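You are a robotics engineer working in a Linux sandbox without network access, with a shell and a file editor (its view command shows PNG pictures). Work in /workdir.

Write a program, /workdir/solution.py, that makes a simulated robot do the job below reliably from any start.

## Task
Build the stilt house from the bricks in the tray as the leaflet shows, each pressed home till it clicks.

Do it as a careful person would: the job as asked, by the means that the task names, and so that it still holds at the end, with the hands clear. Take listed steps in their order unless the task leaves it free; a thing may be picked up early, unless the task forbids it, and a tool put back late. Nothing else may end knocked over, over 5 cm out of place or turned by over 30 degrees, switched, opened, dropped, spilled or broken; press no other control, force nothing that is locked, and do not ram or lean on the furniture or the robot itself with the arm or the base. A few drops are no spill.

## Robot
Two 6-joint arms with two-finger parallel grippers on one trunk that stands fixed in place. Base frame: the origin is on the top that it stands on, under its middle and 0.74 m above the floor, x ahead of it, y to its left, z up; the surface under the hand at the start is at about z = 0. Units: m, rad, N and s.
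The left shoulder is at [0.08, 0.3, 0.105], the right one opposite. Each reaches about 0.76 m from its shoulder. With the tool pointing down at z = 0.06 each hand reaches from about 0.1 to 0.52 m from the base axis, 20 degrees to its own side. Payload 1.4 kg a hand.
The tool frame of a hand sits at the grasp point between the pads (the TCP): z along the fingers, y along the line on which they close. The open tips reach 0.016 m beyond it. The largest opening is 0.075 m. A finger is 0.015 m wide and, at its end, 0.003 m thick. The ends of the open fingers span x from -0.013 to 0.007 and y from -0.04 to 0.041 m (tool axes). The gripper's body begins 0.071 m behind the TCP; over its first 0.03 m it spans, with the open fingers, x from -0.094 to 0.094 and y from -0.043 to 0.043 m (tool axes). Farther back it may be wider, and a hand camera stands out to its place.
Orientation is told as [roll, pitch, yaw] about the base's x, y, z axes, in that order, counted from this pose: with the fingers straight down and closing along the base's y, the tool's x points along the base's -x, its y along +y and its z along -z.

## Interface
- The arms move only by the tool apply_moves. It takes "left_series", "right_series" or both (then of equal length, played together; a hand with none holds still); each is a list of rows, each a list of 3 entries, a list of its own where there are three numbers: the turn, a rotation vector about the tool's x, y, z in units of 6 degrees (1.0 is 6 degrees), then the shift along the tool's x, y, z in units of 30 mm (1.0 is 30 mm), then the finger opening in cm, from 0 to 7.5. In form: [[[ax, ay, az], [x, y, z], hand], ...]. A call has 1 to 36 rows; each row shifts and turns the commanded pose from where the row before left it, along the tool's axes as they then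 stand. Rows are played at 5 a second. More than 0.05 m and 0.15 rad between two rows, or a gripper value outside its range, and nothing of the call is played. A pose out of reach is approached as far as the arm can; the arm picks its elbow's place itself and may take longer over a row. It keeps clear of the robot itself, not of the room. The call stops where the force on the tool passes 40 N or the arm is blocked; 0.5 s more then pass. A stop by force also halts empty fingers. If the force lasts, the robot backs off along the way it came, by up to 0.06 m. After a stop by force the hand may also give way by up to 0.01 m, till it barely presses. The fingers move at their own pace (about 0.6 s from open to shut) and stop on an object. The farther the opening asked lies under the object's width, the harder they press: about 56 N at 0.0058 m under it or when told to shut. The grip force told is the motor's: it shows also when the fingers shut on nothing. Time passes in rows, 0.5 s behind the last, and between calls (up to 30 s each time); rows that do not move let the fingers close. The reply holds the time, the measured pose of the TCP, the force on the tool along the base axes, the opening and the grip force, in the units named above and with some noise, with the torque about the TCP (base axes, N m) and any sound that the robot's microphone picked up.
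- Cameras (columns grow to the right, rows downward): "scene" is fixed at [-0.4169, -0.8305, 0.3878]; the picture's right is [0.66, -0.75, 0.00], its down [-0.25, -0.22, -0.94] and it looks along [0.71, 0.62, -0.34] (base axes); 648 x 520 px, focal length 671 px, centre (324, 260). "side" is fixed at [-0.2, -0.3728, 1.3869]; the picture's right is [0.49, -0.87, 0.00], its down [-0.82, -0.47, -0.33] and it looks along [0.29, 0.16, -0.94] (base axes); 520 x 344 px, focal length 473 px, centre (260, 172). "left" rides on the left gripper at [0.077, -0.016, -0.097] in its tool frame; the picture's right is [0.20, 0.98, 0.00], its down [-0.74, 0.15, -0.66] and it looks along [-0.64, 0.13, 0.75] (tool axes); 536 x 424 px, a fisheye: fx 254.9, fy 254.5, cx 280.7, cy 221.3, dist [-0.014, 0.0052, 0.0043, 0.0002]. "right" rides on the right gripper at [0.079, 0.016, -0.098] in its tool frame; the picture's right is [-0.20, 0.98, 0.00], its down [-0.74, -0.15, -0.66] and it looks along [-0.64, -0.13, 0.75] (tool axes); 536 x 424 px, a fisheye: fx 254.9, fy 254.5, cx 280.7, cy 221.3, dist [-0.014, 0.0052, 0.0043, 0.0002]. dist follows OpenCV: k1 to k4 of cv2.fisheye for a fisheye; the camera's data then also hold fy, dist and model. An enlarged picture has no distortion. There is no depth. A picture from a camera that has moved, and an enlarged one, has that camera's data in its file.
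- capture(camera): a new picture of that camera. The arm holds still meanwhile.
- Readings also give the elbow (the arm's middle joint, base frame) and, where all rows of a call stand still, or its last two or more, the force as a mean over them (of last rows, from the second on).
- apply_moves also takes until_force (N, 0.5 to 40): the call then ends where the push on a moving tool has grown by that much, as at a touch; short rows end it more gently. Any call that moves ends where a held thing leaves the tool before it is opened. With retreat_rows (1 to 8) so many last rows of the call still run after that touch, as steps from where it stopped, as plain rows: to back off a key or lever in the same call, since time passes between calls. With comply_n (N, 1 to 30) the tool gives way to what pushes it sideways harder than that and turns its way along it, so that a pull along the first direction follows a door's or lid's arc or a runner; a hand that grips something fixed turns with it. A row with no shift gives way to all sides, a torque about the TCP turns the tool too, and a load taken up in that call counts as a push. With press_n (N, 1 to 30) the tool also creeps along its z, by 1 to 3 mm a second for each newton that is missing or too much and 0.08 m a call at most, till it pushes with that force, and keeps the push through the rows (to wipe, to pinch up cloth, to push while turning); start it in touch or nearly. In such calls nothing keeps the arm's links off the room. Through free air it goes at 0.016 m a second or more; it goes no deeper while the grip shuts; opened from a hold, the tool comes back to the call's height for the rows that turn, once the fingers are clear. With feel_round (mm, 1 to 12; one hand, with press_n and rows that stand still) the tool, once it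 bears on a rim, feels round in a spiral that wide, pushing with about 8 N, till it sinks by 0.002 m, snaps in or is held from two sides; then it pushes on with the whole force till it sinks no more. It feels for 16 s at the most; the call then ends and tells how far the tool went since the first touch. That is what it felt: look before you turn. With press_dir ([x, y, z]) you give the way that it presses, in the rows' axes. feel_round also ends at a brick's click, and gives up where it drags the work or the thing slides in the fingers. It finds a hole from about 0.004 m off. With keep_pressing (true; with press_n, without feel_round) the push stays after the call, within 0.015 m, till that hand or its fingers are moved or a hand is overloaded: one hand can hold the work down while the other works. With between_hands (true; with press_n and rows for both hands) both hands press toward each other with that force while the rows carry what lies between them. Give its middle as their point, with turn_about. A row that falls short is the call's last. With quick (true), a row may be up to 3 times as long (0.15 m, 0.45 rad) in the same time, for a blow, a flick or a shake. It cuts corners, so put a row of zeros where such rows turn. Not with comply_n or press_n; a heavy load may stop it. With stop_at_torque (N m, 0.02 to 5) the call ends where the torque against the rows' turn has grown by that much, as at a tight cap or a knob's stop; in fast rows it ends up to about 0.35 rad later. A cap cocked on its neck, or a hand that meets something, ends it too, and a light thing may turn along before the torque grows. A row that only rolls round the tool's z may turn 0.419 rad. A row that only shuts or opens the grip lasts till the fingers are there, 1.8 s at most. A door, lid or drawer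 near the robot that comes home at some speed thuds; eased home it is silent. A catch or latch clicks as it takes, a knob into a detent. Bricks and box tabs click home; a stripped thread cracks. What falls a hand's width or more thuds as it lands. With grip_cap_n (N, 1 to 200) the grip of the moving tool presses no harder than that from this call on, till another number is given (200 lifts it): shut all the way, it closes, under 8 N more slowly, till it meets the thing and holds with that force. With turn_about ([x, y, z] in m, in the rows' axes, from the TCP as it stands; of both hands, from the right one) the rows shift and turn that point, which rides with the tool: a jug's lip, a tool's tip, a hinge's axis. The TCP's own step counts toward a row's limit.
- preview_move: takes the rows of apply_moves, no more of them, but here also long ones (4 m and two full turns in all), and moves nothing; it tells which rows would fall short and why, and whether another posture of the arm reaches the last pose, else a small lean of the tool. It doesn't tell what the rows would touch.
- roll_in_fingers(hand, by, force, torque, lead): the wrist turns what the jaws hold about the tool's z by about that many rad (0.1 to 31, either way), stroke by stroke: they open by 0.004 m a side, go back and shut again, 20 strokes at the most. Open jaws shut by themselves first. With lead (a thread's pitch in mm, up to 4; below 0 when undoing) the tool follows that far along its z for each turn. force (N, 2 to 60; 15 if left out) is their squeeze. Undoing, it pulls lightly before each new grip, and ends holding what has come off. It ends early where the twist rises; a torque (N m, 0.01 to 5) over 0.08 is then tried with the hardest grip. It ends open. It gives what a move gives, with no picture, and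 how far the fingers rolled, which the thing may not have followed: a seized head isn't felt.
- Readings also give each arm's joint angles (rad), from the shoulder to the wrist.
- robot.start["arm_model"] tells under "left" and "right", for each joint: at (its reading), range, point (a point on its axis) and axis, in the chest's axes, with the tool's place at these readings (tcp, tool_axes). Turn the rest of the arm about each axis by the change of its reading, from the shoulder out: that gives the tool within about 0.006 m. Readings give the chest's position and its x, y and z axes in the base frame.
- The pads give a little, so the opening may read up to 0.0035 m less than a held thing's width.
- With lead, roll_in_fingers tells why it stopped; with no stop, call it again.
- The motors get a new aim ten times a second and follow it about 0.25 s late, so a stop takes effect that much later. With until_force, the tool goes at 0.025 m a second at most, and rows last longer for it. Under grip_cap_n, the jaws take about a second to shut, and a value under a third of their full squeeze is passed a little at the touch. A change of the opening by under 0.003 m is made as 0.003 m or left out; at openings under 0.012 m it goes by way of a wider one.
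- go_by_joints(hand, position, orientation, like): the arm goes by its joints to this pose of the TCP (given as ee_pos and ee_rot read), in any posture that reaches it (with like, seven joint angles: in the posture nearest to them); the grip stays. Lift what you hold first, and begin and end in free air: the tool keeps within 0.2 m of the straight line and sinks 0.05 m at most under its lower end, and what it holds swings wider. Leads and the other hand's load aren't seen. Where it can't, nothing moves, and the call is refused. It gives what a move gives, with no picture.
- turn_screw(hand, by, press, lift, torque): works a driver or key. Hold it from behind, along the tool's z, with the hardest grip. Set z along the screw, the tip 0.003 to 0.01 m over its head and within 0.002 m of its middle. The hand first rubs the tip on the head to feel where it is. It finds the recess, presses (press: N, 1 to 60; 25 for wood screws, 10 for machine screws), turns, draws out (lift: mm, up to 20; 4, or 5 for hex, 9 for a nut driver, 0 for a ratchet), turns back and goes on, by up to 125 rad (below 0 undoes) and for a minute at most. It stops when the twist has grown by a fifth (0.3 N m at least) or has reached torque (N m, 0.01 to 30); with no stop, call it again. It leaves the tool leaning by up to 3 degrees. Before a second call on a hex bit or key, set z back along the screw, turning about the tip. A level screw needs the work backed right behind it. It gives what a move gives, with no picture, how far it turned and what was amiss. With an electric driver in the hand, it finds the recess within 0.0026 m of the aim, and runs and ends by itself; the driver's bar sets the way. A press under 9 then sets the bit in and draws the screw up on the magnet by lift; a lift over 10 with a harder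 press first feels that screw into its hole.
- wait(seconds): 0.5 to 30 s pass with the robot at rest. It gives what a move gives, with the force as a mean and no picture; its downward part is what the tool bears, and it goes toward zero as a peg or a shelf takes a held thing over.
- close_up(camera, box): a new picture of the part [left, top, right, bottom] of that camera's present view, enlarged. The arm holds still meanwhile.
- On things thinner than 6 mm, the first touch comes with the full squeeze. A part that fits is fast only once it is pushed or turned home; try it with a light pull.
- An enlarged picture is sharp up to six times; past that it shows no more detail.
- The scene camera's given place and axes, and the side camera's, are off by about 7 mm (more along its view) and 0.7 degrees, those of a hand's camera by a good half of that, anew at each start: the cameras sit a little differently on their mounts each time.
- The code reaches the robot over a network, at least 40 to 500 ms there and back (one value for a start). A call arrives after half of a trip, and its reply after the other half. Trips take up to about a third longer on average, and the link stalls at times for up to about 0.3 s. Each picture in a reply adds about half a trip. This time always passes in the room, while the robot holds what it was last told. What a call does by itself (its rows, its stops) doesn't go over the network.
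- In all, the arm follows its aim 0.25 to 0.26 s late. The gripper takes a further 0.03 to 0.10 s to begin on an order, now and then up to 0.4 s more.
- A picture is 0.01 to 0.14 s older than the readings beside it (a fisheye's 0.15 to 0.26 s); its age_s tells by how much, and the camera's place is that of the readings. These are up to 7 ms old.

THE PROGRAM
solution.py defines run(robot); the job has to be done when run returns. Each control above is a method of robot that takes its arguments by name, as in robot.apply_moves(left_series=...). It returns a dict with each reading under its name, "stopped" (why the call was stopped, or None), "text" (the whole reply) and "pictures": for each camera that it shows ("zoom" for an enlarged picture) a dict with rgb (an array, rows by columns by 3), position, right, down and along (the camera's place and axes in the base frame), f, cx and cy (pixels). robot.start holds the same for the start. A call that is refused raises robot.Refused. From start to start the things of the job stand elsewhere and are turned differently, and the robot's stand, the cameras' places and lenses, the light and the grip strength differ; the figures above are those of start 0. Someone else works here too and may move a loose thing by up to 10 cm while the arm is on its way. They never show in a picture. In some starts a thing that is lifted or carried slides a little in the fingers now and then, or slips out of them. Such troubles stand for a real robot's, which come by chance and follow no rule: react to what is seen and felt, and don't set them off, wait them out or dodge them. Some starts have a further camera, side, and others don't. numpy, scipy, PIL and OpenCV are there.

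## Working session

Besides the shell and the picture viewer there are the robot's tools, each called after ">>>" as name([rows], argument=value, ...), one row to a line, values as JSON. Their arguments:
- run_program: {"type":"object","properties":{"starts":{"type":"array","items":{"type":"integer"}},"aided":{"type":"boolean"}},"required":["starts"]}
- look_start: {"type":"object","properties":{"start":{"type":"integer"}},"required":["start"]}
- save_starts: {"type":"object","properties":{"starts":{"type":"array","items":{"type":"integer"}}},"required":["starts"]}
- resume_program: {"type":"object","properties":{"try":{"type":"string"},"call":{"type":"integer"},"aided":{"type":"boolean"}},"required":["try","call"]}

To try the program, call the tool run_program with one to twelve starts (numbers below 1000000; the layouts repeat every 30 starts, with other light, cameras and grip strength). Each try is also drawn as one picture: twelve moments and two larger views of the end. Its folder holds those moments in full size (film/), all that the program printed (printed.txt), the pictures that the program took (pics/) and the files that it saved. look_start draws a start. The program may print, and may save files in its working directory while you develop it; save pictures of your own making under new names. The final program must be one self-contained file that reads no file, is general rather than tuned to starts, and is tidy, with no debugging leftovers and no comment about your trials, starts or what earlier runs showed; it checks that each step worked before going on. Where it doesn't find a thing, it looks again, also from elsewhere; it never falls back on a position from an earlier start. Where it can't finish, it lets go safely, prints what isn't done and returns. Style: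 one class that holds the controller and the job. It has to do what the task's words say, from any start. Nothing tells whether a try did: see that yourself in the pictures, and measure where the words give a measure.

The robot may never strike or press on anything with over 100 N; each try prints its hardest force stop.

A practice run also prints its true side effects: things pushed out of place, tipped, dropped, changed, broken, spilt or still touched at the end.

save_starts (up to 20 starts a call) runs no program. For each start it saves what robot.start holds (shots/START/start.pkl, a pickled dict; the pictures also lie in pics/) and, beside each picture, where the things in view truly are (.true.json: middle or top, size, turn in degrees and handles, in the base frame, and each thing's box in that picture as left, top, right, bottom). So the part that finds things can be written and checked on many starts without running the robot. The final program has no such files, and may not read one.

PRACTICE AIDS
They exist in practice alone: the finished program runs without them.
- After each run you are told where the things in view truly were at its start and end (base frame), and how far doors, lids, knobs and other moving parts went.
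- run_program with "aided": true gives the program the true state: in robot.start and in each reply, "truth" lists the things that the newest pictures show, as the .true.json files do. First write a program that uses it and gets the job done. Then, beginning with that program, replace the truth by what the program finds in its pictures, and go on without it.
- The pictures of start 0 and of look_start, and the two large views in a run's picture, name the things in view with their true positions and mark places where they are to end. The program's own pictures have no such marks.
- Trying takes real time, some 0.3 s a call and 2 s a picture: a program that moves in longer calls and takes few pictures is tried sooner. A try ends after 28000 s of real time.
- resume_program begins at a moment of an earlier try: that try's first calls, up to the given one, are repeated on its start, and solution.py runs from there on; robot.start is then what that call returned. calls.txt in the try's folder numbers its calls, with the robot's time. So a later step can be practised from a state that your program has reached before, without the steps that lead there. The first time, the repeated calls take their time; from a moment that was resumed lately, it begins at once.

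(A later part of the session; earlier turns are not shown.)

```bash
cd /workdir && awk '/STEP 4/{f=1} f' runs/042_start213/log.txt | grep -v "blob\|sides" | cut -c1-170 | head -120
```

```text
 194  284  35 STEP 4
 194  284  36 PLAN brown ('brown', 'right', array([332.23,  47.08]), array([453.9 , 130.05]), np.float64(1.7), 'lean 30')
 197  290  37    rows 0.57 0.23 243 243
 197  290  37    locate 0.57 [ -0.1   -0.07 -11.15  -6.68   1.32   0.71]
 199  292  37    locate 0.61 [-0.35  0.12 -5.89  0.76 -1.33  1.11]
 200  295  37    rehearse [-11.93 -20.61   6.62  -6.26   2.15  -6.35]
 201  298  37    rehearse [ -8.77 -11.59   4.39  -3.37   1.84  -3.66]
 202  300  37    rehearse [-4.9  -8.7   2.86 -3.22  0.3  -2.66]
 203  303  37    at grip [-10.91 -11.84   3.98  -4.83   0.32  -3.58]
 204  306  37    at grip [ -4.96 -11.36   6.01  -3.92   0.41  -1.67]
 205  309  37    at grip [ -5.39 -15.99  10.4   -2.3    0.29  -0.36]
 206  310  37    width 30.7 of 31.6 58.2
 209  315  37    held 0.56 [-0.19 19.14 -0.39 -2.2  -0.47 -0.29]
 212  321  37 PLAN brown ('brown', 'right', 'direct', array([332.23,  47.08]), np.float64(2.0), 'lean 0')
 215  326  38    rows 0.54 0.25 254 252
 215  326  38    locate 0.54 [ 0.21  0.19 15.21 -4.25 -4.67 -2.14]
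 217  329  38    locate 0.51 [ 0.14 -0.04  2.17  1.13  0.4   0.89]
 218  332  38    rehearse [-10.63   3.55  -4.49   0.01   0.85   3.31]
 219  334  38    rehearse [-2.16 -0.42  3.6   0.24  0.35  0.43]
 220  337  38    at grip [ 0.06 -0.77 -0.52 -0.47  0.24  0.68]
 221  339  38    width 30.7 of 31.6 57.5
 224  344  38    held 0.33 [-0.27 11.69  1.38  0.03 -0.27 -2.32]
 224  344  38    measure 0.46 off [-3.32  1.15  3.24 -9.75 -1.7  47.95] level 43.4 F1 house [-1.54 -0.95  0.24 -0.64]
 225  346  38    stopped stopped in row 6 (right hand): the held thing left the tool; the commanded pose is now the measured one []
 226  347  38 TROUBLE the right arm was stopped None None
 231  352  40    rows 0.47 0.33 2812 2746
 231  352  40    house 0.47 [-0.75 -4.15 -0.02  0.13 -1.22 -0.2 ]
 235  359  41 PLAN brown False
 272  408  51 parts [('red', 412, 45, 0.45, 1), ('blue', 296, 215, 0.6, 1), ('yellow', 304, 119, 0.49, 1), ('yellow', 287, 292, 0.42, 1), ('beige', 376, 169, 0.4, 1), ('w
 272  408  51 PLAN brown None
 307  462  57 parts [('red', 412, 45, 0.45, 1), ('blue', 296, 215, 0.6, 1), ('yellow', 304, 119, 0.49, 1), ('yellow', 287, 292, 0.42, 1), ('beige', 376, 169, 0.4, 1), ('w
 307  462  58 PLAN brown None
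 377  558  74 parts [('red', 413, 45, 0.46, 1), ('blue', 296, 215, 0.6, 1), ('yellow', 305, 119, 0.48, 1), ('yellow', 288, 292, 0.42, 1), ('beige', 377, 169, 0.39, 1), ('
 377  558  74 PLAN brown None
 378  561  74 END
```

```bash
cd /workdir && nproc; echo == 221; awk '$1>=326 && $1<=410' runs/042_start221/log.txt | grep -v "blob\|sides\|rows" | cut -c1-165; echo == 212; awk '$1>=148 && $1<=180' runs/042_start212/log.txt | grep -v "blob\|sides\|rows" | cut -c1-165
```

```text
2
== 221
 326  507  44    push 0 None [2.8, -0.3, 1.3] [0.1, 0.16, 0.04] tilt [ 3.16  2.78  1.31 -0.17 -0.17 -1.46]
 329  510  45    glance 0.47 [-0.96  0.68  1.26  2.79]
 329  510  45    inspect 0.48 [-3.63 -1.72 -0.49  0.18 -0.01  0.43]
 329  510  45 SET beige 1 0.4
 329  510  45 STEP 6
 329  510  45 PLAN beige ('beige', 'left', array([312.2 , 104.38]), array([361.58, 122.12]), np.float64(3.8), 'lean 0')
 333  518  46    locate 0.51 [-0.24 -0.76  2.53 -2.1   0.01  1.63]
 335  521  46    locate 0.49 [-0.29 -0.96 -1.2  -0.18  0.66  0.17]
 336  524  46    rehearse [-2.68 -4.33 -1.69 -0.47  0.12 -0.3 ]
 337  527  46    at grip [-2.47  3.97 -0.32  0.14 -0.92  1.13]
 338  528  46    width 46.5 of 47.6 54.6
 341  532  46    held 0.50 [ -0.   -12.81   2.13   0.28   0.58  -0.2 ]
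 344  538  47 PLAN beige ('beige', 'right', 'direct', array([312.19, 104.39]), np.float64(5.0), 'lean 0')
 348  549  47    locate 0.47 [-0.55  0.15  6.74  8.36  0.63 -2.03]
 350  551  48    locate 0.50 [ 0.05 -0.01 -7.49  0.46 -0.45  0.4 ]
 351  554  48    rehearse [ 3.48 -3.86 -0.26  0.62  0.   -0.04]
 352  557  48    at grip [-5.41 -3.39  2.37 -1.49  1.87  2.47]
 353  560  48    at grip [-3.51 -6.59  4.08 -2.65  3.06  2.44]
 354  562  48    at grip [-0.55 -3.69  3.51 -2.16  3.01  2.25]
 355  564  48    width 40.3 of 41.2 54.9
 358  569  48    held 0.50 [-0.22  3.13  1.88  7.44 -0.05 -2.2 ]
 358  569  48    measure 0.47 off [-0.83  5.72  8.65  7.98  5.5  29.39] level 24.6 F0 house [-3.55  0.28  1.35 -0.09]
 359  572  48    rehearse [ 1.15  5.49  1.97  0.81 -1.16  0.88]
 360  572  49    measure 0.51 off [ 2.1  -3.93 -6.41 -1.33  1.91  9.68] level 5.0 F2 house [ 4.72 -1.05 -2.66 -1.52]
 362  576  49    measure 0.50 off [-0.76 -4.42  7.77  1.5   5.04  4.63] level -0.1 F11 house [-0.74  0.16  0.24 -0.65]
 364  579  49    measure 0.50 off [ 2.44 -6.   -2.63  1.06  0.34  4.74] level -0.0 F10 house [1.03 0.05 0.16 0.1 ]
 366  582  49    measure 0.50 off [-0.74 -4.27  0.12 -1.2   0.67  4.74] level 0.1 F11 house [ 0.44 -0.11 -0.28 -0.36]
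 368  585  49    measure 0.50 off [ 1.64 -4.52 -0.17  0.11 -0.14  3.79] level -0.9 F10 house [ 0.77 -0.3   0.06  0.18]
 369  587  49    push 6 None [-0.1, -0.6, 12.4] [-0.1, 0.12, 0.03] tilt [ 4.84  4.84  0.23 -0.07 -1.02 -1.51]
 370  589  49    push 12 None [1.2, -0.3, 17.9] [-0.17, 0.2, 0.08] tilt [ 2.82  3.96  0.1   0.23 -1.35 -0.57]
 371  590  49    push 18 None [0.1, -1.0, 21.6] [-0.06, 0.25, 0.03] tilt [ 6.69  6.78 -1.54  0.29 -1.38  2.79]
 372  590  50    measure 0.51 off [ 2.58 -3.77 -0.67  0.14 -0.14  0.91] level -3.7 F22 house [ 3.34  1.69 -0.5  -2.67]
 373  592  50    push 24 click [-0.8, 0.3, 25.8] [-0.01, 0.08, -0.03] tilt [12.55 11.45 -2.98  1.67 -2.87  6.07]
 374  594  50    push 0 None [1.4, 0.0, 1.1] [-0.08, 0.04, 0.02] tilt [-0.19  6.12  0.23 -0.24 -0.55 -1.17]
 377  596  50    glance 0.51 [-1.44  0.23  1.15  2.63]
 377  596  50    inspect 0.52 [7.3  0.38 0.14 0.04 0.12 0.13]
 377  596  50 SET beige 1 0.1
 377  596  50 STEP 7
 377  596  50 PLAN white ('white', 'right', 'direct', array([ 415.75, -497.8 ]), np.float64(1.8), 'lean 0')
 380  600  50    locate 0.41 [-0.13 -1.13 -6.31 -9.4  -0.72  2.87]
 382  602  51    locate 0.40 [-0.06  0.04  1.14  0.51 -0.13  1.8 ]
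 383  605  51    rehearse [-1.89 -5.27 -1.27 -0.26  0.75 -0.73]
 384  608  51    at grip [ 1.75  5.42 -0.72 -0.38  0.08  0.93]
 385  610  51    width 14.7 of 15.6 55.2
 388  617  51    held 0.47 [-13.45  -8.95  -5.84   1.71  -0.19   2.5 ]
 388  617  51    measure 0.54 off [-11.39   6.79  -2.06   6.74  -4.08  24.4 ] level 19.7 F1 house [ 5.89 -2.32 -0.7  -0.91]
 389  621  51    rehearse [ 1.04 -1.45  0.67  0.44  0.19  0.15]
 390  621  51    measure 0.53 off [ 1.93  2.8   7.07 -1.77 -1.41 10.58] level 6.0 F2 house [-6.83  1.79  1.61 -1.76]
 392  624  51    measure 0.54 off [ 0.51 -4.52 -0.49  3.85 -4.92  4.6 ] level -0.0 F10 house [-0.08 -0.1  -0.09 -0.67]
 394  627  52    measure 0.53 off [-1.89 -3.83  2.61  1.92  0.9   4.53] level -0.1 F11 house [ 0.16 -0.   -0.1   0.23]
 395  629  52    push 6 None [1.5, 1.3, 12.8] [-0.18, 0.22, -0.02] tilt [-5.52  3.65 -6.22  0.12  1.51 -2.36]
 396  630  52    push 0 None [2.3, 0.0, 3.4] [-0.04, 0.16, 0.0] tilt [ 1.47  3.59 -4.39  0.53  0.42 -5.02]
 399  633  52    glance 0.39 [0.   0.36 0.14 2.71]
 399  633  52    inspect 0.22 [18.35 -0.49  0.02 -0.46 -3.88 -4.66]
 399  633  52 SET white 1 1000.0
 399  633  52    tips [ 0.  56.  74.9] 0.0 3.375455813071005
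 402  636  52    glance 0.38 [-2.97 -0.06 -0.56 -1.58]
 404  641  52    push 6 None [-0.4, -1.0, 2.1] [0.0, 0.01, -0.01] tilt [-42.07  23.19   4.43   2.91   4.49  15.13]
 405  642  52    push 12 None [0.5, -0.1, 1.7] [-0.04, 0.03, 0.03] tilt [-76.29  46.44   3.33   4.41   9.46  27.12]
 406  644  52    push 18 None [1.0, 0.3, 4.1] [-0.05, 0.03, 0.0] tilt [-106.74   65.51    6.78    6.     12.88   37.85]
 407  645  52    push 24 None [2.9, 0.3, 10.5] [-0.02, 0.11, 0.01] tilt [-109.62   65.65    6.93    5.58   13.45   39.1 ]
 408  647  52    push 0 None [2.0, 0.8, -0.9] [0.03, -0.01, 0.0] tilt [-15.69  -0.66   2.53  -1.21   0.97   4.14]
 409  648  52    tips [32.  16.  36.5] 0.013 3.267533717064603
== 212
 148  217  34    rehearse [ 0.2   4.04 -4.1  -0.22  0.77  1.53]
 149  220  34    at grip [ 4.64 -3.61 -4.63 -3.69 -0.12 -3.38]
 150  223  34    at grip [1.1  0.88 2.32 0.49 0.2  1.56]
 151  226  34    at grip [ 0.18 -1.89 -2.66 -0.58  0.06  0.56]
 152  228  34    width 30.8 of 31.6 51.8
 155  233  34    held 0.54 [ 1.1  -9.98 -4.04 -0.55 -0.83 -1.81]
 155  233  34    measure 0.67 off [ -6.7   -2.72  -1.58 -10.99   5.8   49.74] level 45.2 F0 house [ 0.23 -0.84 -0.06  0.1 ]
 156  236  34    rehearse [-0.14  4.49  1.71  0.67 -1.13  0.55]
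 157  236  34    measure 0.62 off [ 3.36 -0.8  -4.94 -1.09  0.9   8.73] level 4.2 F2 house [ 1.91  0.29 -0.04 -0.21]
 159  240  34    measure 0.60 off [ 8.46 -0.14  2.57 -4.23  5.35  3.55] level -1.0 F10 house [-0.6   0.16  0.58 -0.13]
 161  243  34    measure 0.60 off [ 9.31 -3.5  -0.43  0.64  1.37  4.72] level 0.1 F10 house [ 1.21  0.25 -0.29 -0.21]
 163  246  35    measure 0.58 off [ 8.43  0.    4.17  1.7  -0.8   4.48] level -0.1 F10 house [-0.1  -0.08  0.13  0.3 ]
 165  249  35    measure 0.63 off [ 6.96  4.75  0.88 -1.58  0.03  4.55] level -0.0 F11 house [-1.07 -0.07  0.09 -0.08]
 167  252  35    measure 0.62 off [ 7.29 -3.64 -1.66 -0.55 -0.06  4.44] level -0.1 F10 house [ 1.3  -0.13 -0.12  0.17]
 168  254  35    push 6 None [0.0, -1.7, 13.7] [0.19, -0.15, 0.02] tilt [-1.3   5.94  3.17 -1.04 -0.86 -2.8 ]
 169  255  35    push 12 None [2.8, -0.2, 8.4] [-0.13, -0.18, 0.05] tilt [-3.16  3.9   3.18 -0.07 -1.1  -1.73]
 170  255  35    measure 0.62 off [ 3.06 -3.86 -2.61 -0.51 -0.04  4.34] level -0.2 F8 house [ 0.39 -0.55 -0.01 -4.53]
 171  257  35    push 0 None [-0.3, -1.9, 0.4] [0.11, 0.13, 0.03] tilt [-2.18 -0.91  3.25  0.19 -0.03  0.82]
 173  260  35    measure 0.60 off [ 7.32 -4.23 -1.69  0.26  0.21  0.11] level -4.5 F6 house [ 2.78 -0.36  1.43  0.24]
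 174  262  35    push 6 None [0.9, -0.2, 11.3] [0.13, -0.18, 0.0] tilt [-1.18  7.11  2.81  0.4  -0.8   1.08]
 175  264  35    push 12 None [0.0, -0.5, 16.3] [0.26, -0.29, 0.0] tilt [-1.22  9.05  2.78  0.67 -1.01  1.45]
 176  264  35    measure 0.59 off [ 7.85 -1.42 -1.63  0.28  0.28  0.09] level -4.5 F16 house [-0.16 -0.53 -0.77 -0.35]
 177  266  35    push 12 None [-1.9, -0.2, 14.9] [0.23, -0.3, -0.04] tilt [1.69 7.19 6.69 3.31 1.07 0.57]
 178  267  35    push 12 None [-0.3, 0.0, 15.2] [0.21, -0.32, -0.1] tilt [ 5.06  9.04 24.13  0.61 -0.73  1.16]
 179  268  35    push 12 None [3.3, 0.9, 16.5] [0.23, 0.2, 0.0] tilt [-4.96 -2.77  0.92 -2.21  1.54  2.01]
 180  270  35    push 12 None [-4.5, -3.0, 16.2] [0.3, -0.5, 0.03] tilt [-1.75  7.09 -0.13  3.79 -3.9   0.65]
```

```bash
cd /workdir && echo == 235; awk '$1>=306 && $1<=470' runs/042_start235/log.txt | grep -v "blob\|sides\|rows" | cut -c1-150 | awk '!/push .* None/ || ++n<60'
```

```text
== 235
 306  456  48    held 0.44 [ 20.13 -12.93  -7.33  -0.92   0.01  -0.76]
 306  456  48    measure 0.45 off [ 0.96 -1.85 -9.2  -2.7  -3.58 28.47] level 23.9 F2 house [ 2.65  0.19  1.29 -0.06]
 307  460  48    rehearse [-0.13 -5.51 -1.06 -1.05  0.45 -0.92]
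 308  460  48    measure 0.50 off [ 1.32 -6.03 -0.26  1.17  0.83 10.02] level 5.4 F2 house [ 0.57  0.01 -0.36 -0.06]
 310  463  48    measure 0.46 off [ 0.08  6.24 -1.05 -5.16 -4.07  5.09] level 0.4 F11 house [ 0.23  0.46 -0.1  -0.34]
 312  466  48    measure 0.50 off [ 0.85  3.17 -2.39 -0.35  0.11  3.44] level -1.1 F6 house [ 0.91 -0.42 -0.04  0.19]
 313  467  48    push 6 None [0.4, -0.6, 9.9] [0.05, -0.02, 0.03] tilt [ 0.28  2.75  0.74  0.18  0.11 -1.89]
 314  469  49    push 12 click [-1.5, -0.6, 14.8] [0.05, 0.02, -0.01] tilt [ 0.28  0.75  2.72 -0.2  -0.5   0.99]
 315  470  49    push 0 None [-1.7, 0.0, -0.5] [0.0, -0.03, -0.01] tilt [-1.67  0.72  0.7   0.39 -0.2   0.48]
 318  473  49    glance 0.44 [-3.25 -1.54 -0.82  0.77]
 318  473  49    inspect 0.38 [ 9.2  -1.83 -1.09 -0.14  0.34  0.39]
 318  473  49 SET white 1 0.4
 318  473  49 STEP 8
 318  473  49 PLAN white False
 351  511  53 parts [('blue', 285, 82, 0.53, 1), ('yellow', 182, -12, 0.43, 1), ('yellow', 225, -110, 0.43, 1), ('red', 277, -169, 0.45, 1), ('red', 3
 351  511  53 PLAN white None
 379  558  56 parts [('blue', 285, 82, 0.53, 1), ('yellow', 182, -12, 0.43, 1), ('yellow', 225, -110, 0.43, 1), ('red', 277, -169, 0.45, 1), ('red', 3
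 379  558  56 PLAN white ('white', 'right', 'direct', array([ -12.7 , -110.64]), np.float64(3.1), 'lean 0')
 382  566  57    locate 0.38 [ 1.07  0.42  6.25 -0.24  0.46  1.62]
 384  568  57    locate 0.39 [ 1.1   0.36 -1.28  0.1  -0.77  0.38]
 385  571  57    rehearse [ 3.   -1.98  3.54  0.32 -0.11  0.78]
 386  574  57    at grip [-3.33 -2.89 -2.45  1.06  0.23  0.04]
 387  575  57    width 14.8 of 15.6 52.8
 390  582  57    held 0.42 [-22.31  22.82  -4.19   0.7   -0.15  -1.08]
 390  582  58    measure 0.49 off [-19.21  -3.1   -8.43   7.59   3.25  26.62] level 22.0 F1 house [ 4.56  2.89  0.54 -0.8 ]
 391  585  58    rehearse [-0.53 -4.7  -0.93 -0.35 -0.55 -0.08]
 392  585  58    measure 0.48 off [-1.33  7.31 -0.47 -1.49  0.57  8.67] level 4.0 F2 house [-0.22 -1.34  0.18  0.69]
 394  588  58    measure 0.49 off [-5.47 -9.68 -0.84  6.31  2.75  6.44] level 1.7 F9 house [ 0.25  0.76 -0.22 -0.46]
 396  591  58    measure 0.48 off [-1.68 -4.93 -1.77  0.03  0.76  4.46] level -0.2 F8 house [-0.25 -0.22  0.2   0.08]
 398  594  58    measure 0.48 off [-5.84 -8.83 -1.33  0.21  0.11  4.6 ] level -0.1 F7 house [ 0.35  0.24 -0.17  0.26]
 399  596  58    push 6 None [2.1, -0.8, 11.2] [-0.02, -0.29, 0.0] tilt [-5.83  6.57 -1.02 -0.07  0.18 -2.85]
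 400  597  58    push 12 None [0.8, -1.1, 17.7] [-0.07, -0.43, 0.02] tilt [-7.93  0.05  4.09  0.19  0.75 -2.63]
 401  597  59    measure 0.48 off [-4.97 -0.33 -4.83  0.3  -0.09  4.3 ] level -0.2 F18 house [-0.82  0.02  0.94 -0.71]
 402  599  59    push 0 None [2.3, 0.3, 3.0] [0.0, -0.08, 0.0] tilt [-5.92 -1.95  4.13  0.68  0.03 -3.22]
 404  601  59    measure 0.48 off [-1.69 -8.97 -3.71  0.25 -0.02  4.43] level -0.3 F9 house [-0.32 -0.02 -0.08 -0.12]
 405  603  59    push 6 None [1.2, 0.6, 11.8] [-0.08, -0.28, -0.02] tilt [-3.78  2.32  3.74  0.24 -0.11 -2.89]
 406  605  59    push 12 None [1.0, 0.1, 17.2] [-0.08, -0.41, -0.01] tilt [-5.71 -1.65  1.8   0.36  0.39 -2.44]
 407  605  59    measure 0.48 off [-3.52  1.73 -3.11  0.29 -0.07  4.13] level -0.4 F17 house [-0.7   0.04  0.56 -0.78]
 408  606  59    push 0 None [0.5, 0.1, 1.3] [-0.01, -0.01, 0.04] tilt [-4.73 -1.62  3.81  0.75 -0.22 -3.12]
 410  609  59    measure 0.48 off [-5.48 -6.63  0.2  -0.24  0.63  4.2 ] level -0.5 F7 house [ 0.38 -0.21  0.21  0.17]
 412  612  59    measure 0.48 off [-4.88 -7.   -2.18 -1.   -1.09  4.37] level -0.3 F7 house [ 0.04  0.25 -0.04 -0.19]
 414  615  60    measure 0.48 off [-2.97 -4.77  0.33  0.21  0.65  4.55] level -0.1 F8 house [-0.49 -0.39 -0.28  0.15]
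 416  618  60    measure 0.48 off [-2.34 -5.07  1.1  -0.56 -0.27  3.04] level -1.6 F7 house [-0.94  0.07 -0.04 -0.21]
 417  619  60    push 6 None [3.0, 0.2, 12.5] [-0.02, 0.04, 0.01] tilt [-5.18  4.11  0.7  -0.97  0.03 -0.98]
 418  621  60    push 12 None [1.0, -0.3, 14.6] [0.03, -0.18, 0.01] tilt [-6.17  2.17  0.73 -1.05  0.28  1.1 ]
 419  621  60    measure 0.48 off [-2.94 -2.22  0.94 -0.48 -0.27  0.39] level -4.2 F15 house [-3.71  0.08  0.24 -0.47]
 420  622  60    push 12 None [2.2, 1.4, 15.8] [0.02, -0.16, -0.02] tilt [-6.13 -4.68  2.84 -3.71  2.55  1.3 ]
 421  624  60    push 12 pop [0.5, -2.9, 17.7] [0.07, -0.39, 0.01] tilt [-3.24 -4.52 -2.13 -3.63 -1.75  1.39]
 422  626  60    push 12 None [-2.7, -0.3, 13.6] [0.02, -0.27, 0.12] tilt [ -1.3   -4.77 -22.12  -0.64   0.49   1.38]
 423  627  60    push 12 None [-2.8, 0.5, 14.9] [-0.03, -0.24, -0.17] tilt [-3.2  -4.22 22.86 -0.69  0.83  1.36]
 424  628  60    push 12 None [-3.3, 1.1, 15.2] [-0.03, -0.16, -0.06] tilt [-4.19  0.23  2.77  2.35  2.51  1.27]
 425  630  60    push 12 None [-4.1, -0.6, 14.8] [0.0, -0.62, -0.02] tilt [-6.21  3.23 -0.28  2.33 -2.01  1.35]
 426  631  60    push 12 pop [0.6, -1.3, 15.5] [-0.01, -0.17, 0.02] tilt [-4.24  3.25 -0.28 -0.8   0.98  1.31]
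 427  632  60    push 18 None [-0.1, -0.8, 19.9] [0.03, -0.26, -0.02] tilt [-6.21  3.22  0.72 -0.96  0.79  1.5 ]
 428  632  60    measure 0.48 off [-2.43 -2.86  0.62 -0.16 -0.38  0.11] level -4.5 F20 house [ 1.18  0.18  0.53 -0.21]
 429  634  60    push 18 click [2.9, -0.1, 22.1] [0.11, 0.2, 0.02] tilt [-6.21 -1.6   4.8  -3.75  2.97  1.71]
 430  636  60    push 18 None [-3.5, 1.5, 20.6] [-0.02, -0.59, -0.02] tilt [-8.18  5.08  4.68  2.31  2.6   1.88]
 431  637  60    push 18 None [1.6, -1.4, 23.1] [0.14, 0.08, 0.17] tilt [ -8.11   4.89 -21.32  -0.6    0.64   1.8 ]
 432  638  60    push 18 None [1.0, -0.6, 21.3] [0.04, -0.17, -0.09] tilt [-10.2    5.24  22.68  -0.66   0.98   1.79]
 433  640  60    push 18 None [2.1, -3.6, 21.7] [0.16, 0.16, -0.02] tilt [-9.17  0.29 -0.25 -3.78 -1.65  1.88]
 434  641  60    push 18 None [-2.7, -1.2, 21.0] [0.12, -0.29, 0.04] tilt [-9.16  8.01 -1.36  2.25 -1.7   1.96]
 435  643  60    push 18 None [2.9, -1.1, 23.1] [0.1, 0.16, 0.0] tilt [-8.2   7.09  0.65 -0.84  1.07  1.91]
 436  644  60    push 24 None [-0.2, -1.0, 27.0] [0.19, -0.11, -0.02] tilt [-8.19 11.87 -0.42  0.23  1.07  2.85]
 437  644  61    measure 0.48 off [-5.25 -8.26  0.06  0.16 -0.4  -0.12] level -4.8 F27 house [ 1.68 -0.73  0.39 -1.15]
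 438  646  61    push 24 None [-1.5, 0.4, 25.6] [0.08, -0.18, 0.01] tilt [-8.21  9.95  4.61  2.18  2.73  2.61]
 439  647  61    push 24 None [4.2, -0.8, 27.3] [0.18, 0.28, 0.02] tilt [-8.22  5.1   4.68 -2.11  2.95  3.26]
 440  649  61    push 24 None [-0.6, -1.2, 26.0] [0.09, -0.2, 0.21] tilt [-10.11   2.   -20.28  -0.7    0.67   2.66]
 441  650  61    push 24 None [-1.2, -1.3, 25.2] [0.09, -0.17, -0.14] tilt [-12.15   4.2   22.69  -0.67   1.09   2.96]
 442  652  61    push 24 None [-4.0, -2.7, 24.9] [0.11, -0.49, -0.01] tilt [-10.15  10.88  -0.4    2.3   -2.     4.19]
 443  653  61    push 24 None [3.6, -3.6, 27.7] [0.19, 0.31, 0.04] tilt [-12.11   3.06  -0.3   -2.36  -1.84   3.6 ]
 444  654  61    push 24 None [0.1, -1.7, 26.8] [0.13, -0.17, 0.0] tilt [-10.13   2.16  -0.28  -0.48   1.33   3.36]
 445  656  61    push 29 None [-1.0, -0.8, 29.3] [0.11, -0.2, 0.05] tilt [-10.19  11.85   0.58   0.68   1.11   5.54]
 446  656  61    measure 0.47 off [-7.14 -0.16  0.45 -0.2  -0.4  -0.26] level -4.8 F29 house [-1.25 -1.83  0.04 -2.26]
 447  658  61    push 29 None [1.0, -0.4, 29.1] [0.12, -0.05, -0.02] tilt [-9.24 11.86  4.58 -2.08  3.07  5.3 ]
 448  659  61    push 29 None [-2.8, 0.6, 29.2] [0.04, -0.41, 0.03] tilt [-9.22 10.92  4.59  2.39  3.03  4.71]
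 449  660  61    push 29 None [0.0, -1.0, 30.9] [0.15, -0.14, 0.19] tilt [ -9.99  15.51 -22.47   1.06   1.02   5.67]
 450  662  61    push 29 None [0.7, -1.6, 29.9] [0.1, -0.13, -0.08] tilt [-11.39  14.02  24.55   0.96   1.24   5.34]
 451  663  61    push 29 None [0.3, -4.6, 30.8] [0.26, -0.05, 0.01] tilt [-12.14  11.79  -0.41  -2.05  -1.78   5.26]
 452  664  61    push 29 None [-3.6, -2.2, 30.1] [0.16, -0.35, 0.03] tilt [-11.17   8.04   0.64   2.5   -1.62   4.75]
 453  666  61    push 29 None [0.2, -0.5, 29.1] [0.03, -0.14, 0.0] tilt [-10.2   13.79   0.55   0.98   1.15   5.65]
 454  667  61    push 33 None [-0.3, -2.6, 32.2] [0.13, -0.13, 0.05] tilt [-10.2   13.8    0.55   0.99   1.25   5.85]
 455  667  61    measure 0.47 off [-7.21 -1.9  -0.26 -0.14 -0.37 -0.32] level -4.9 F32 house [ 0.47  0.27  0.08 -0.43]
 456  669  61    push 33 None [4.1, -0.1, 33.3] [0.17, 0.23, 0.01] tilt [-10.29  11.95   6.58  -2.28   3.21   5.99]
 457  670  61    push 33 None [-3.7, 0.6, 33.1] [0.08, -0.4, 0.01] tilt [-10.22  11.86   4.58   3.72   3.19   6.01]
 458  672  61    push 33 None [-3.1, -1.3, 32.3] [0.15, -0.39, -0.11] tilt [-11.4   14.03  24.55   0.88   1.37   5.74]
 459  673  61    push 33 None [-0.6, -1.4, 32.8] [0.1, -0.17, 0.12] tilt [-11.02  11.62 -20.41   1.05   0.5    5.94]
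 460  675  61    push 33 None [2.0, -3.9, 34.5] [0.17, -0.07, 0.02] tilt [-13.15  11.82   0.59  -2.05  -1.67   6.16]
 461  676  61    push 33 None [-6.2, -2.6, 33.6] [0.1, -0.66, 0.04] tilt [-12.19  13.83   1.56   3.5   -1.82   5.9 ]
 462  678  61    push 33 None [0.0, -1.8, 34.2] [0.14, -0.16, 0.06] tilt [-11.24  15.79   2.53   0.63   1.11   5.96]
 463  679  61    push 0 None [0.7, -0.2, -0.9] [0.06, 0.03, 0.02] tilt [-8.13  0.18  0.76 -0.    0.37  0.97]
 464  679  61    held 0.43 [-4.59 -4.92 -5.77  0.03 -0.22 -0.39]
 464  679  61    measure 0.48 off [ 4.63  0.91 -1.32 -0.82  0.33 -1.18] level -5.7 F-1 house [-0.95 -0.39  0.31  0.48]
 467  682  62    glance 0.46 [-0.57 -1.    0.31  0.3 ]
 467  682  62    inspect 0.39 [-4.09  0.35 -2.06  0.08 -0.15  0.25]
 467  682  62    tips [ 0.   8.  74.9] 0.0 3.2725662748009774
 470  685  62    glance 0.46 [-3.3  -0.71 -0.62 -0.15]
```

```bash
cd /workdir && grep -n -B2 -A12 "left the tool\|slipped out" runs/03[157]*/log.txt runs/042*/log.txt | grep -v "blob\|sides\|rows\|rehearse\|at grip" | cut -c1-210 | sed 's/np.float64//g; s/array//g; s/runs.//; s/_start//; s/.log.txt//' | head -90; echo; grep -h "inspect" runs/03[57]*/log.txt runs/042*/log.txt | awk '{print $5}' | sort -n | head -20 | tr '\n' ' '; grep -h TROUBLE runs/03[57]*/log.txt runs/042*/log.txt | cut -c15-100 | sort | uniq -c | sort -rn
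```

```text
042213-121- 224  344  38    held 0.33 [-0.27 11.69  1.38  0.03 -0.27 -2.32]
042213-122- 224  344  38    measure 0.46 off [-3.32  1.15  3.24 -9.75 -1.7  47.95] level 43.4 F1 house [-1.54 -0.95  0.24 -0.64]
042213:123: 225  346  38    stopped stopped in row 6 (right hand): the held thing left the tool; the commanded pose is now the measured one []
042213-124- 226  347  38 TROUBLE the right arm was stopped None None
042213-126- 231  352  40    house 0.47 [-0.75 -4.15 -0.02  0.13 -1.22 -0.2 ]
042213-127- 235  359  41 PLAN brown False

0.22 0.30 0.33 0.34 0.34 0.35 0.35 0.35 0.35 0.36 0.36 0.36 0.36 0.37 0.37 0.37 0.37 0.37 0.38 0.38      15 TROUBLE the house can't be found None None
      7 TROUBLE the beige part isn't between the fingers None None
      5 TROUBLE the fingers don't get down round a part None None
      3 TROUBLE the beige part can't be taken that way None None
      2 TROUBLE the white part has gone None None
      2 TROUBLE the white part can't be taken that way None None
      2 TROUBLE the right arm was stopped None None
      1 TROUBLE the white part isn't where it was None None
      1 TROUBLE the grey part can't be taken that way None None
      1 TROUBLE the brown part has gone None None
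      1 TROUBLE the black part has gone None None
```

```bash
cd /workdir && sed -n '/^def usable/,/^def green_patches/p;/^def cover/,/^$/p;/^def colour_names/,/^$/p;/^def lowest/,/^$/p;/^def settled/,/^$/p;/^def centred/,/^$/p;/^def upright/,/^$/p;/^def on_level/,/^$/p;/^def hidden/,/^$/p' geo.py | head -150
```

```text
def upright(T):
    return T[2, 2] > 0.96

def lowest(shape, T):
    return apply(T, shape.corners)[:, 2].min()

def centred(shape, T):
    """A pose shifted so that the shape stands on the level z = 0 with its centre over the origin."""
    return shift(*-apply(T, shape.centre)[:2], -lowest(shape, T)) @ T

def settled(shape, T):
    """The pose in which a shape comes to rest when it is let go at T."""
    rest = max((R for rest in shape.rests for R in alike(shape, rest)), key=lambda R: R[2, :3] @ T[2, :3])
    return pose(rz(heading(T @ inverse(rest))), (*apply(T, shape.centre)[:2], lowest(shape, T))) @ rest

def hidden(shape, T, points):
    """Which points a shape at T hides from an eye at the origin."""
    back = inverse(T)
    local, eye = apply(back, points), back[:3, 3]
    planes = shape.planes
    at_eye, at_point = planes[:, :3] @ eye + planes[:, 3] + 5e-5, local @ planes[:, :3].T + planes[:, 3] + 5e-5
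    out = ~((at_eye >= 0) & (at_point >= 0)).any(1)
    at_point = at_point[out]
    t = at_eye / (at_eye - at_point + 1e-12)
    out[out] = (np.where((at_eye > 0) & (at_point < 0), t, 0).max(1)
                < np.where((at_eye < 0) & (at_point > 0), t, 1).min(1))
    if len(shape.studs):
        ray = local - eye
        t = (np.array([shape.height, shape.height + STUD_HEIGHT - 5e-5]) - eye[2]) / (ray[:, 2:] + 1e-12)
        lo, hi = np.clip(t.min(1), 0, 1), np.clip(t.max(1), 0, 1)
        start, run = eye[:2] + lo[:, None] * ray[:, :2], (hi - lo)[:, None] * ray[:, :2]
        i = np.flatnonzero((hi > lo) & ~out & (np.abs(start) < shape.half + 0.01).all(1))
        to_stud, run = shape.studs[None] - start[i, None], run[i, None]
        s = np.clip((to_stud * run).sum(2) / ((run ** 2).sum(2) + 1e-14), 0, 1)
        out[i] = (norm(to_stud - s[..., None] * run) < STUD_RADIUS - 5e-5).any(1)
    return out

def cover(view, solids):
    """The pixels of a view that these (shape, pose) fill."""
    mask = np.zeros(view.picture["rgb"].shape[:2], np.uint8)
    for shape, T in solids:
        corners = apply(inverse(view.camera) @ T, shape.corners)
        corners = corners[corners[:, 2] > 0]
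        if len(corners) > 2:
            pixels = np.clip(project(view.picture, corners), -5000, 5000)
            cv2.fillConvexPoly(mask, cv2.convexHull(pixels.round().astype(np.int32)), 1)
    return mask

def usable(view, solids=()):
    """The pixels of a view that show neither the hand, these solids nor the lens's rim."""
    picture = view.picture
    free = 1 - cover(view, view.hand + list(solids))
    free[[0, -1]] = free[:, [0, -1]] = 0
    if "dist" in picture:
        free &= cv2.circle(0 * free, (int(picture["cx"]), int(picture["cy"])), int(picture["f"]), 1, -1)
    return cv2.erode(free, np.ones((7, 7), np.uint8))


def on_level(view, pixels, z):
def on_level(view, pixels, z):
    """Where the rays through these pixels meet a level plane."""
    """Where the rays through these pixels meet a level plane."""
    picture = view.picture
    picture = view.picture
    u = (np.reshape(pixels, (-1, 2)) + 0.5 - (picture["cx"], picture["cy"])) / (picture["f"], picture.get("fy", picture["f"]))
    u = (np.reshape(pixels, (-1, 2)) + 0.5 - (picture["cx"], picture["cy"])) / (picture["f"], picture.get("fy", picture["f"]))
    if "dist" in picture:
    if "dist" in picture:
        u = cv2.fisheye.undistortPoints(u[None], np.eye(3), np.array(picture["dist"], float))[0]
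        u = cv2.fisheye.undistortPoints(u[None], np.eye(3), np.array(picture["dist"], float))[0]
    rays = np.c_[u, np.ones(len(u))] @ view.camera[:3, :3].T
    rays = np.c_[u, np.ones(len(u))] @ view.camera[:3, :3].T
    return view.camera[:3, 3] + rays * (z - view.camera[2, 3]) / np.minimum(rays[:, 2:], -0.05)
    return view.camera[:3, 3] + rays * (z - view.camera[2, 3]) / np.minimum(rays[:, 2:], -0.05)



def colour_names(view, free):
def colour_names(view, free):
    """For each pixel the number of the kind whose colour it has."""
    """For each pixel the number of the kind whose colour it has."""
    tones = tones_of(cv2.GaussianBlur(view.picture["rgb"], (0, 0), 1.0))
    tones = tones_of(cv2.GaussianBlur(view.picture["rgb"], (0, 0), 1.0))
    busy = cv2.GaussianBlur(cv2.cornerMinEigenVal(tones[..., 0].copy(), 7, ksize=3), (0, 0), 2) > 0.03 ** 2
    busy = cv2.GaussianBlur(cv2.cornerMinEigenVal(tones[..., 0].copy(), 7, ksize=3), (0, 0), 2) > 0.03 ** 2
    plain, ground = (free > 0) & ~busy, np.median(tones[free > 0], 0)
    plain, ground = (free > 0) & ~busy, np.median(tones[free > 0], 0)
    for tolerance in ((1.1, 0.15, 0.3), (0.4, 0.08, 0.1)):
    for tolerance in ((1.1, 0.15, 0.3), (0.4, 0.08, 0.1)):
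        weight = plain * (np.abs(tones - ground) < tolerance).all(2)
        weight = plain * (np.abs(tones - ground) < tolerance).all(2)
        sums = cv2.resize(np.dstack([tones * weight[..., None], weight]).astype(np.float32), None, fx=0.25, fy=0.25,
        sums = cv2.resize(np.dstack([tones * weight[..., None], weight]).astype(np.float32), None, fx=0.25, fy=0.25,
                          interpolation=cv2.INTER_AREA)
                          interpolation=cv2.INTER_AREA)
        sums = cv2.GaussianBlur(sums, (0, 0), 4) + 0.03 * cv2.GaussianBlur(sums, (0, 0), 12)
        sums = cv2.GaussianBlur(sums, (0, 0), 4) + 0.03 * cv2.GaussianBlur(sums, (0, 0), 12)
        ground = cv2.resize(sums[..., :3] / (sums[..., 3:] + 1e-9), free.shape[::-1])
        ground = cv2.resize(sums[..., :3] / (sums[..., 3:] + 1e-9), free.shape[::-1])
    costs = [(((tones - ground - colour) / spread) ** 2).sum(2) + np.log(spread).sum()
    costs = [(((tones - ground - colour) / spread) ** 2).sum(2) + np.log(spread).sum()
             for colour, spread in zip(COLOURS, COLOUR_SPREADS)]
             for colour, spread in zip(COLOURS, COLOUR_SPREADS)]
    return np.argmin(costs, 0)
    return np.argmin(costs, 0)



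def blobs(mask, least):
    """The outlines of a mask's patches of at least so many pixels, the largest first."""
    mask = mask.astype(np.uint8)
    for operation, size in ((cv2.MORPH_OPEN, 3), (cv2.MORPH_CLOSE, 5), (cv2.MORPH_OPEN, 7)):
        mask = cv2.morphologyEx(mask, operation, cv2.getStructuringElement(cv2.MORPH_ELLIPSE, (size, size)))
    outlines = cv2.findContours(mask, cv2.RETR_EXTERNAL, cv2.CHAIN_APPROX_NONE)[0]
    return sorted((o[:, 0] for o in outlines if cv2.contourArea(o) >= least), key=cv2.contourArea, reverse=True)


def greens(view, solids=()):
    tones = tones_of(cv2.GaussianBlur(view.picture["rgb"], (0, 0), 0.8))
    return (tones[..., 1] < -0.2) * (tones[..., 2] > -0.45) * usable(view, solids)


def green_patches(view):
```

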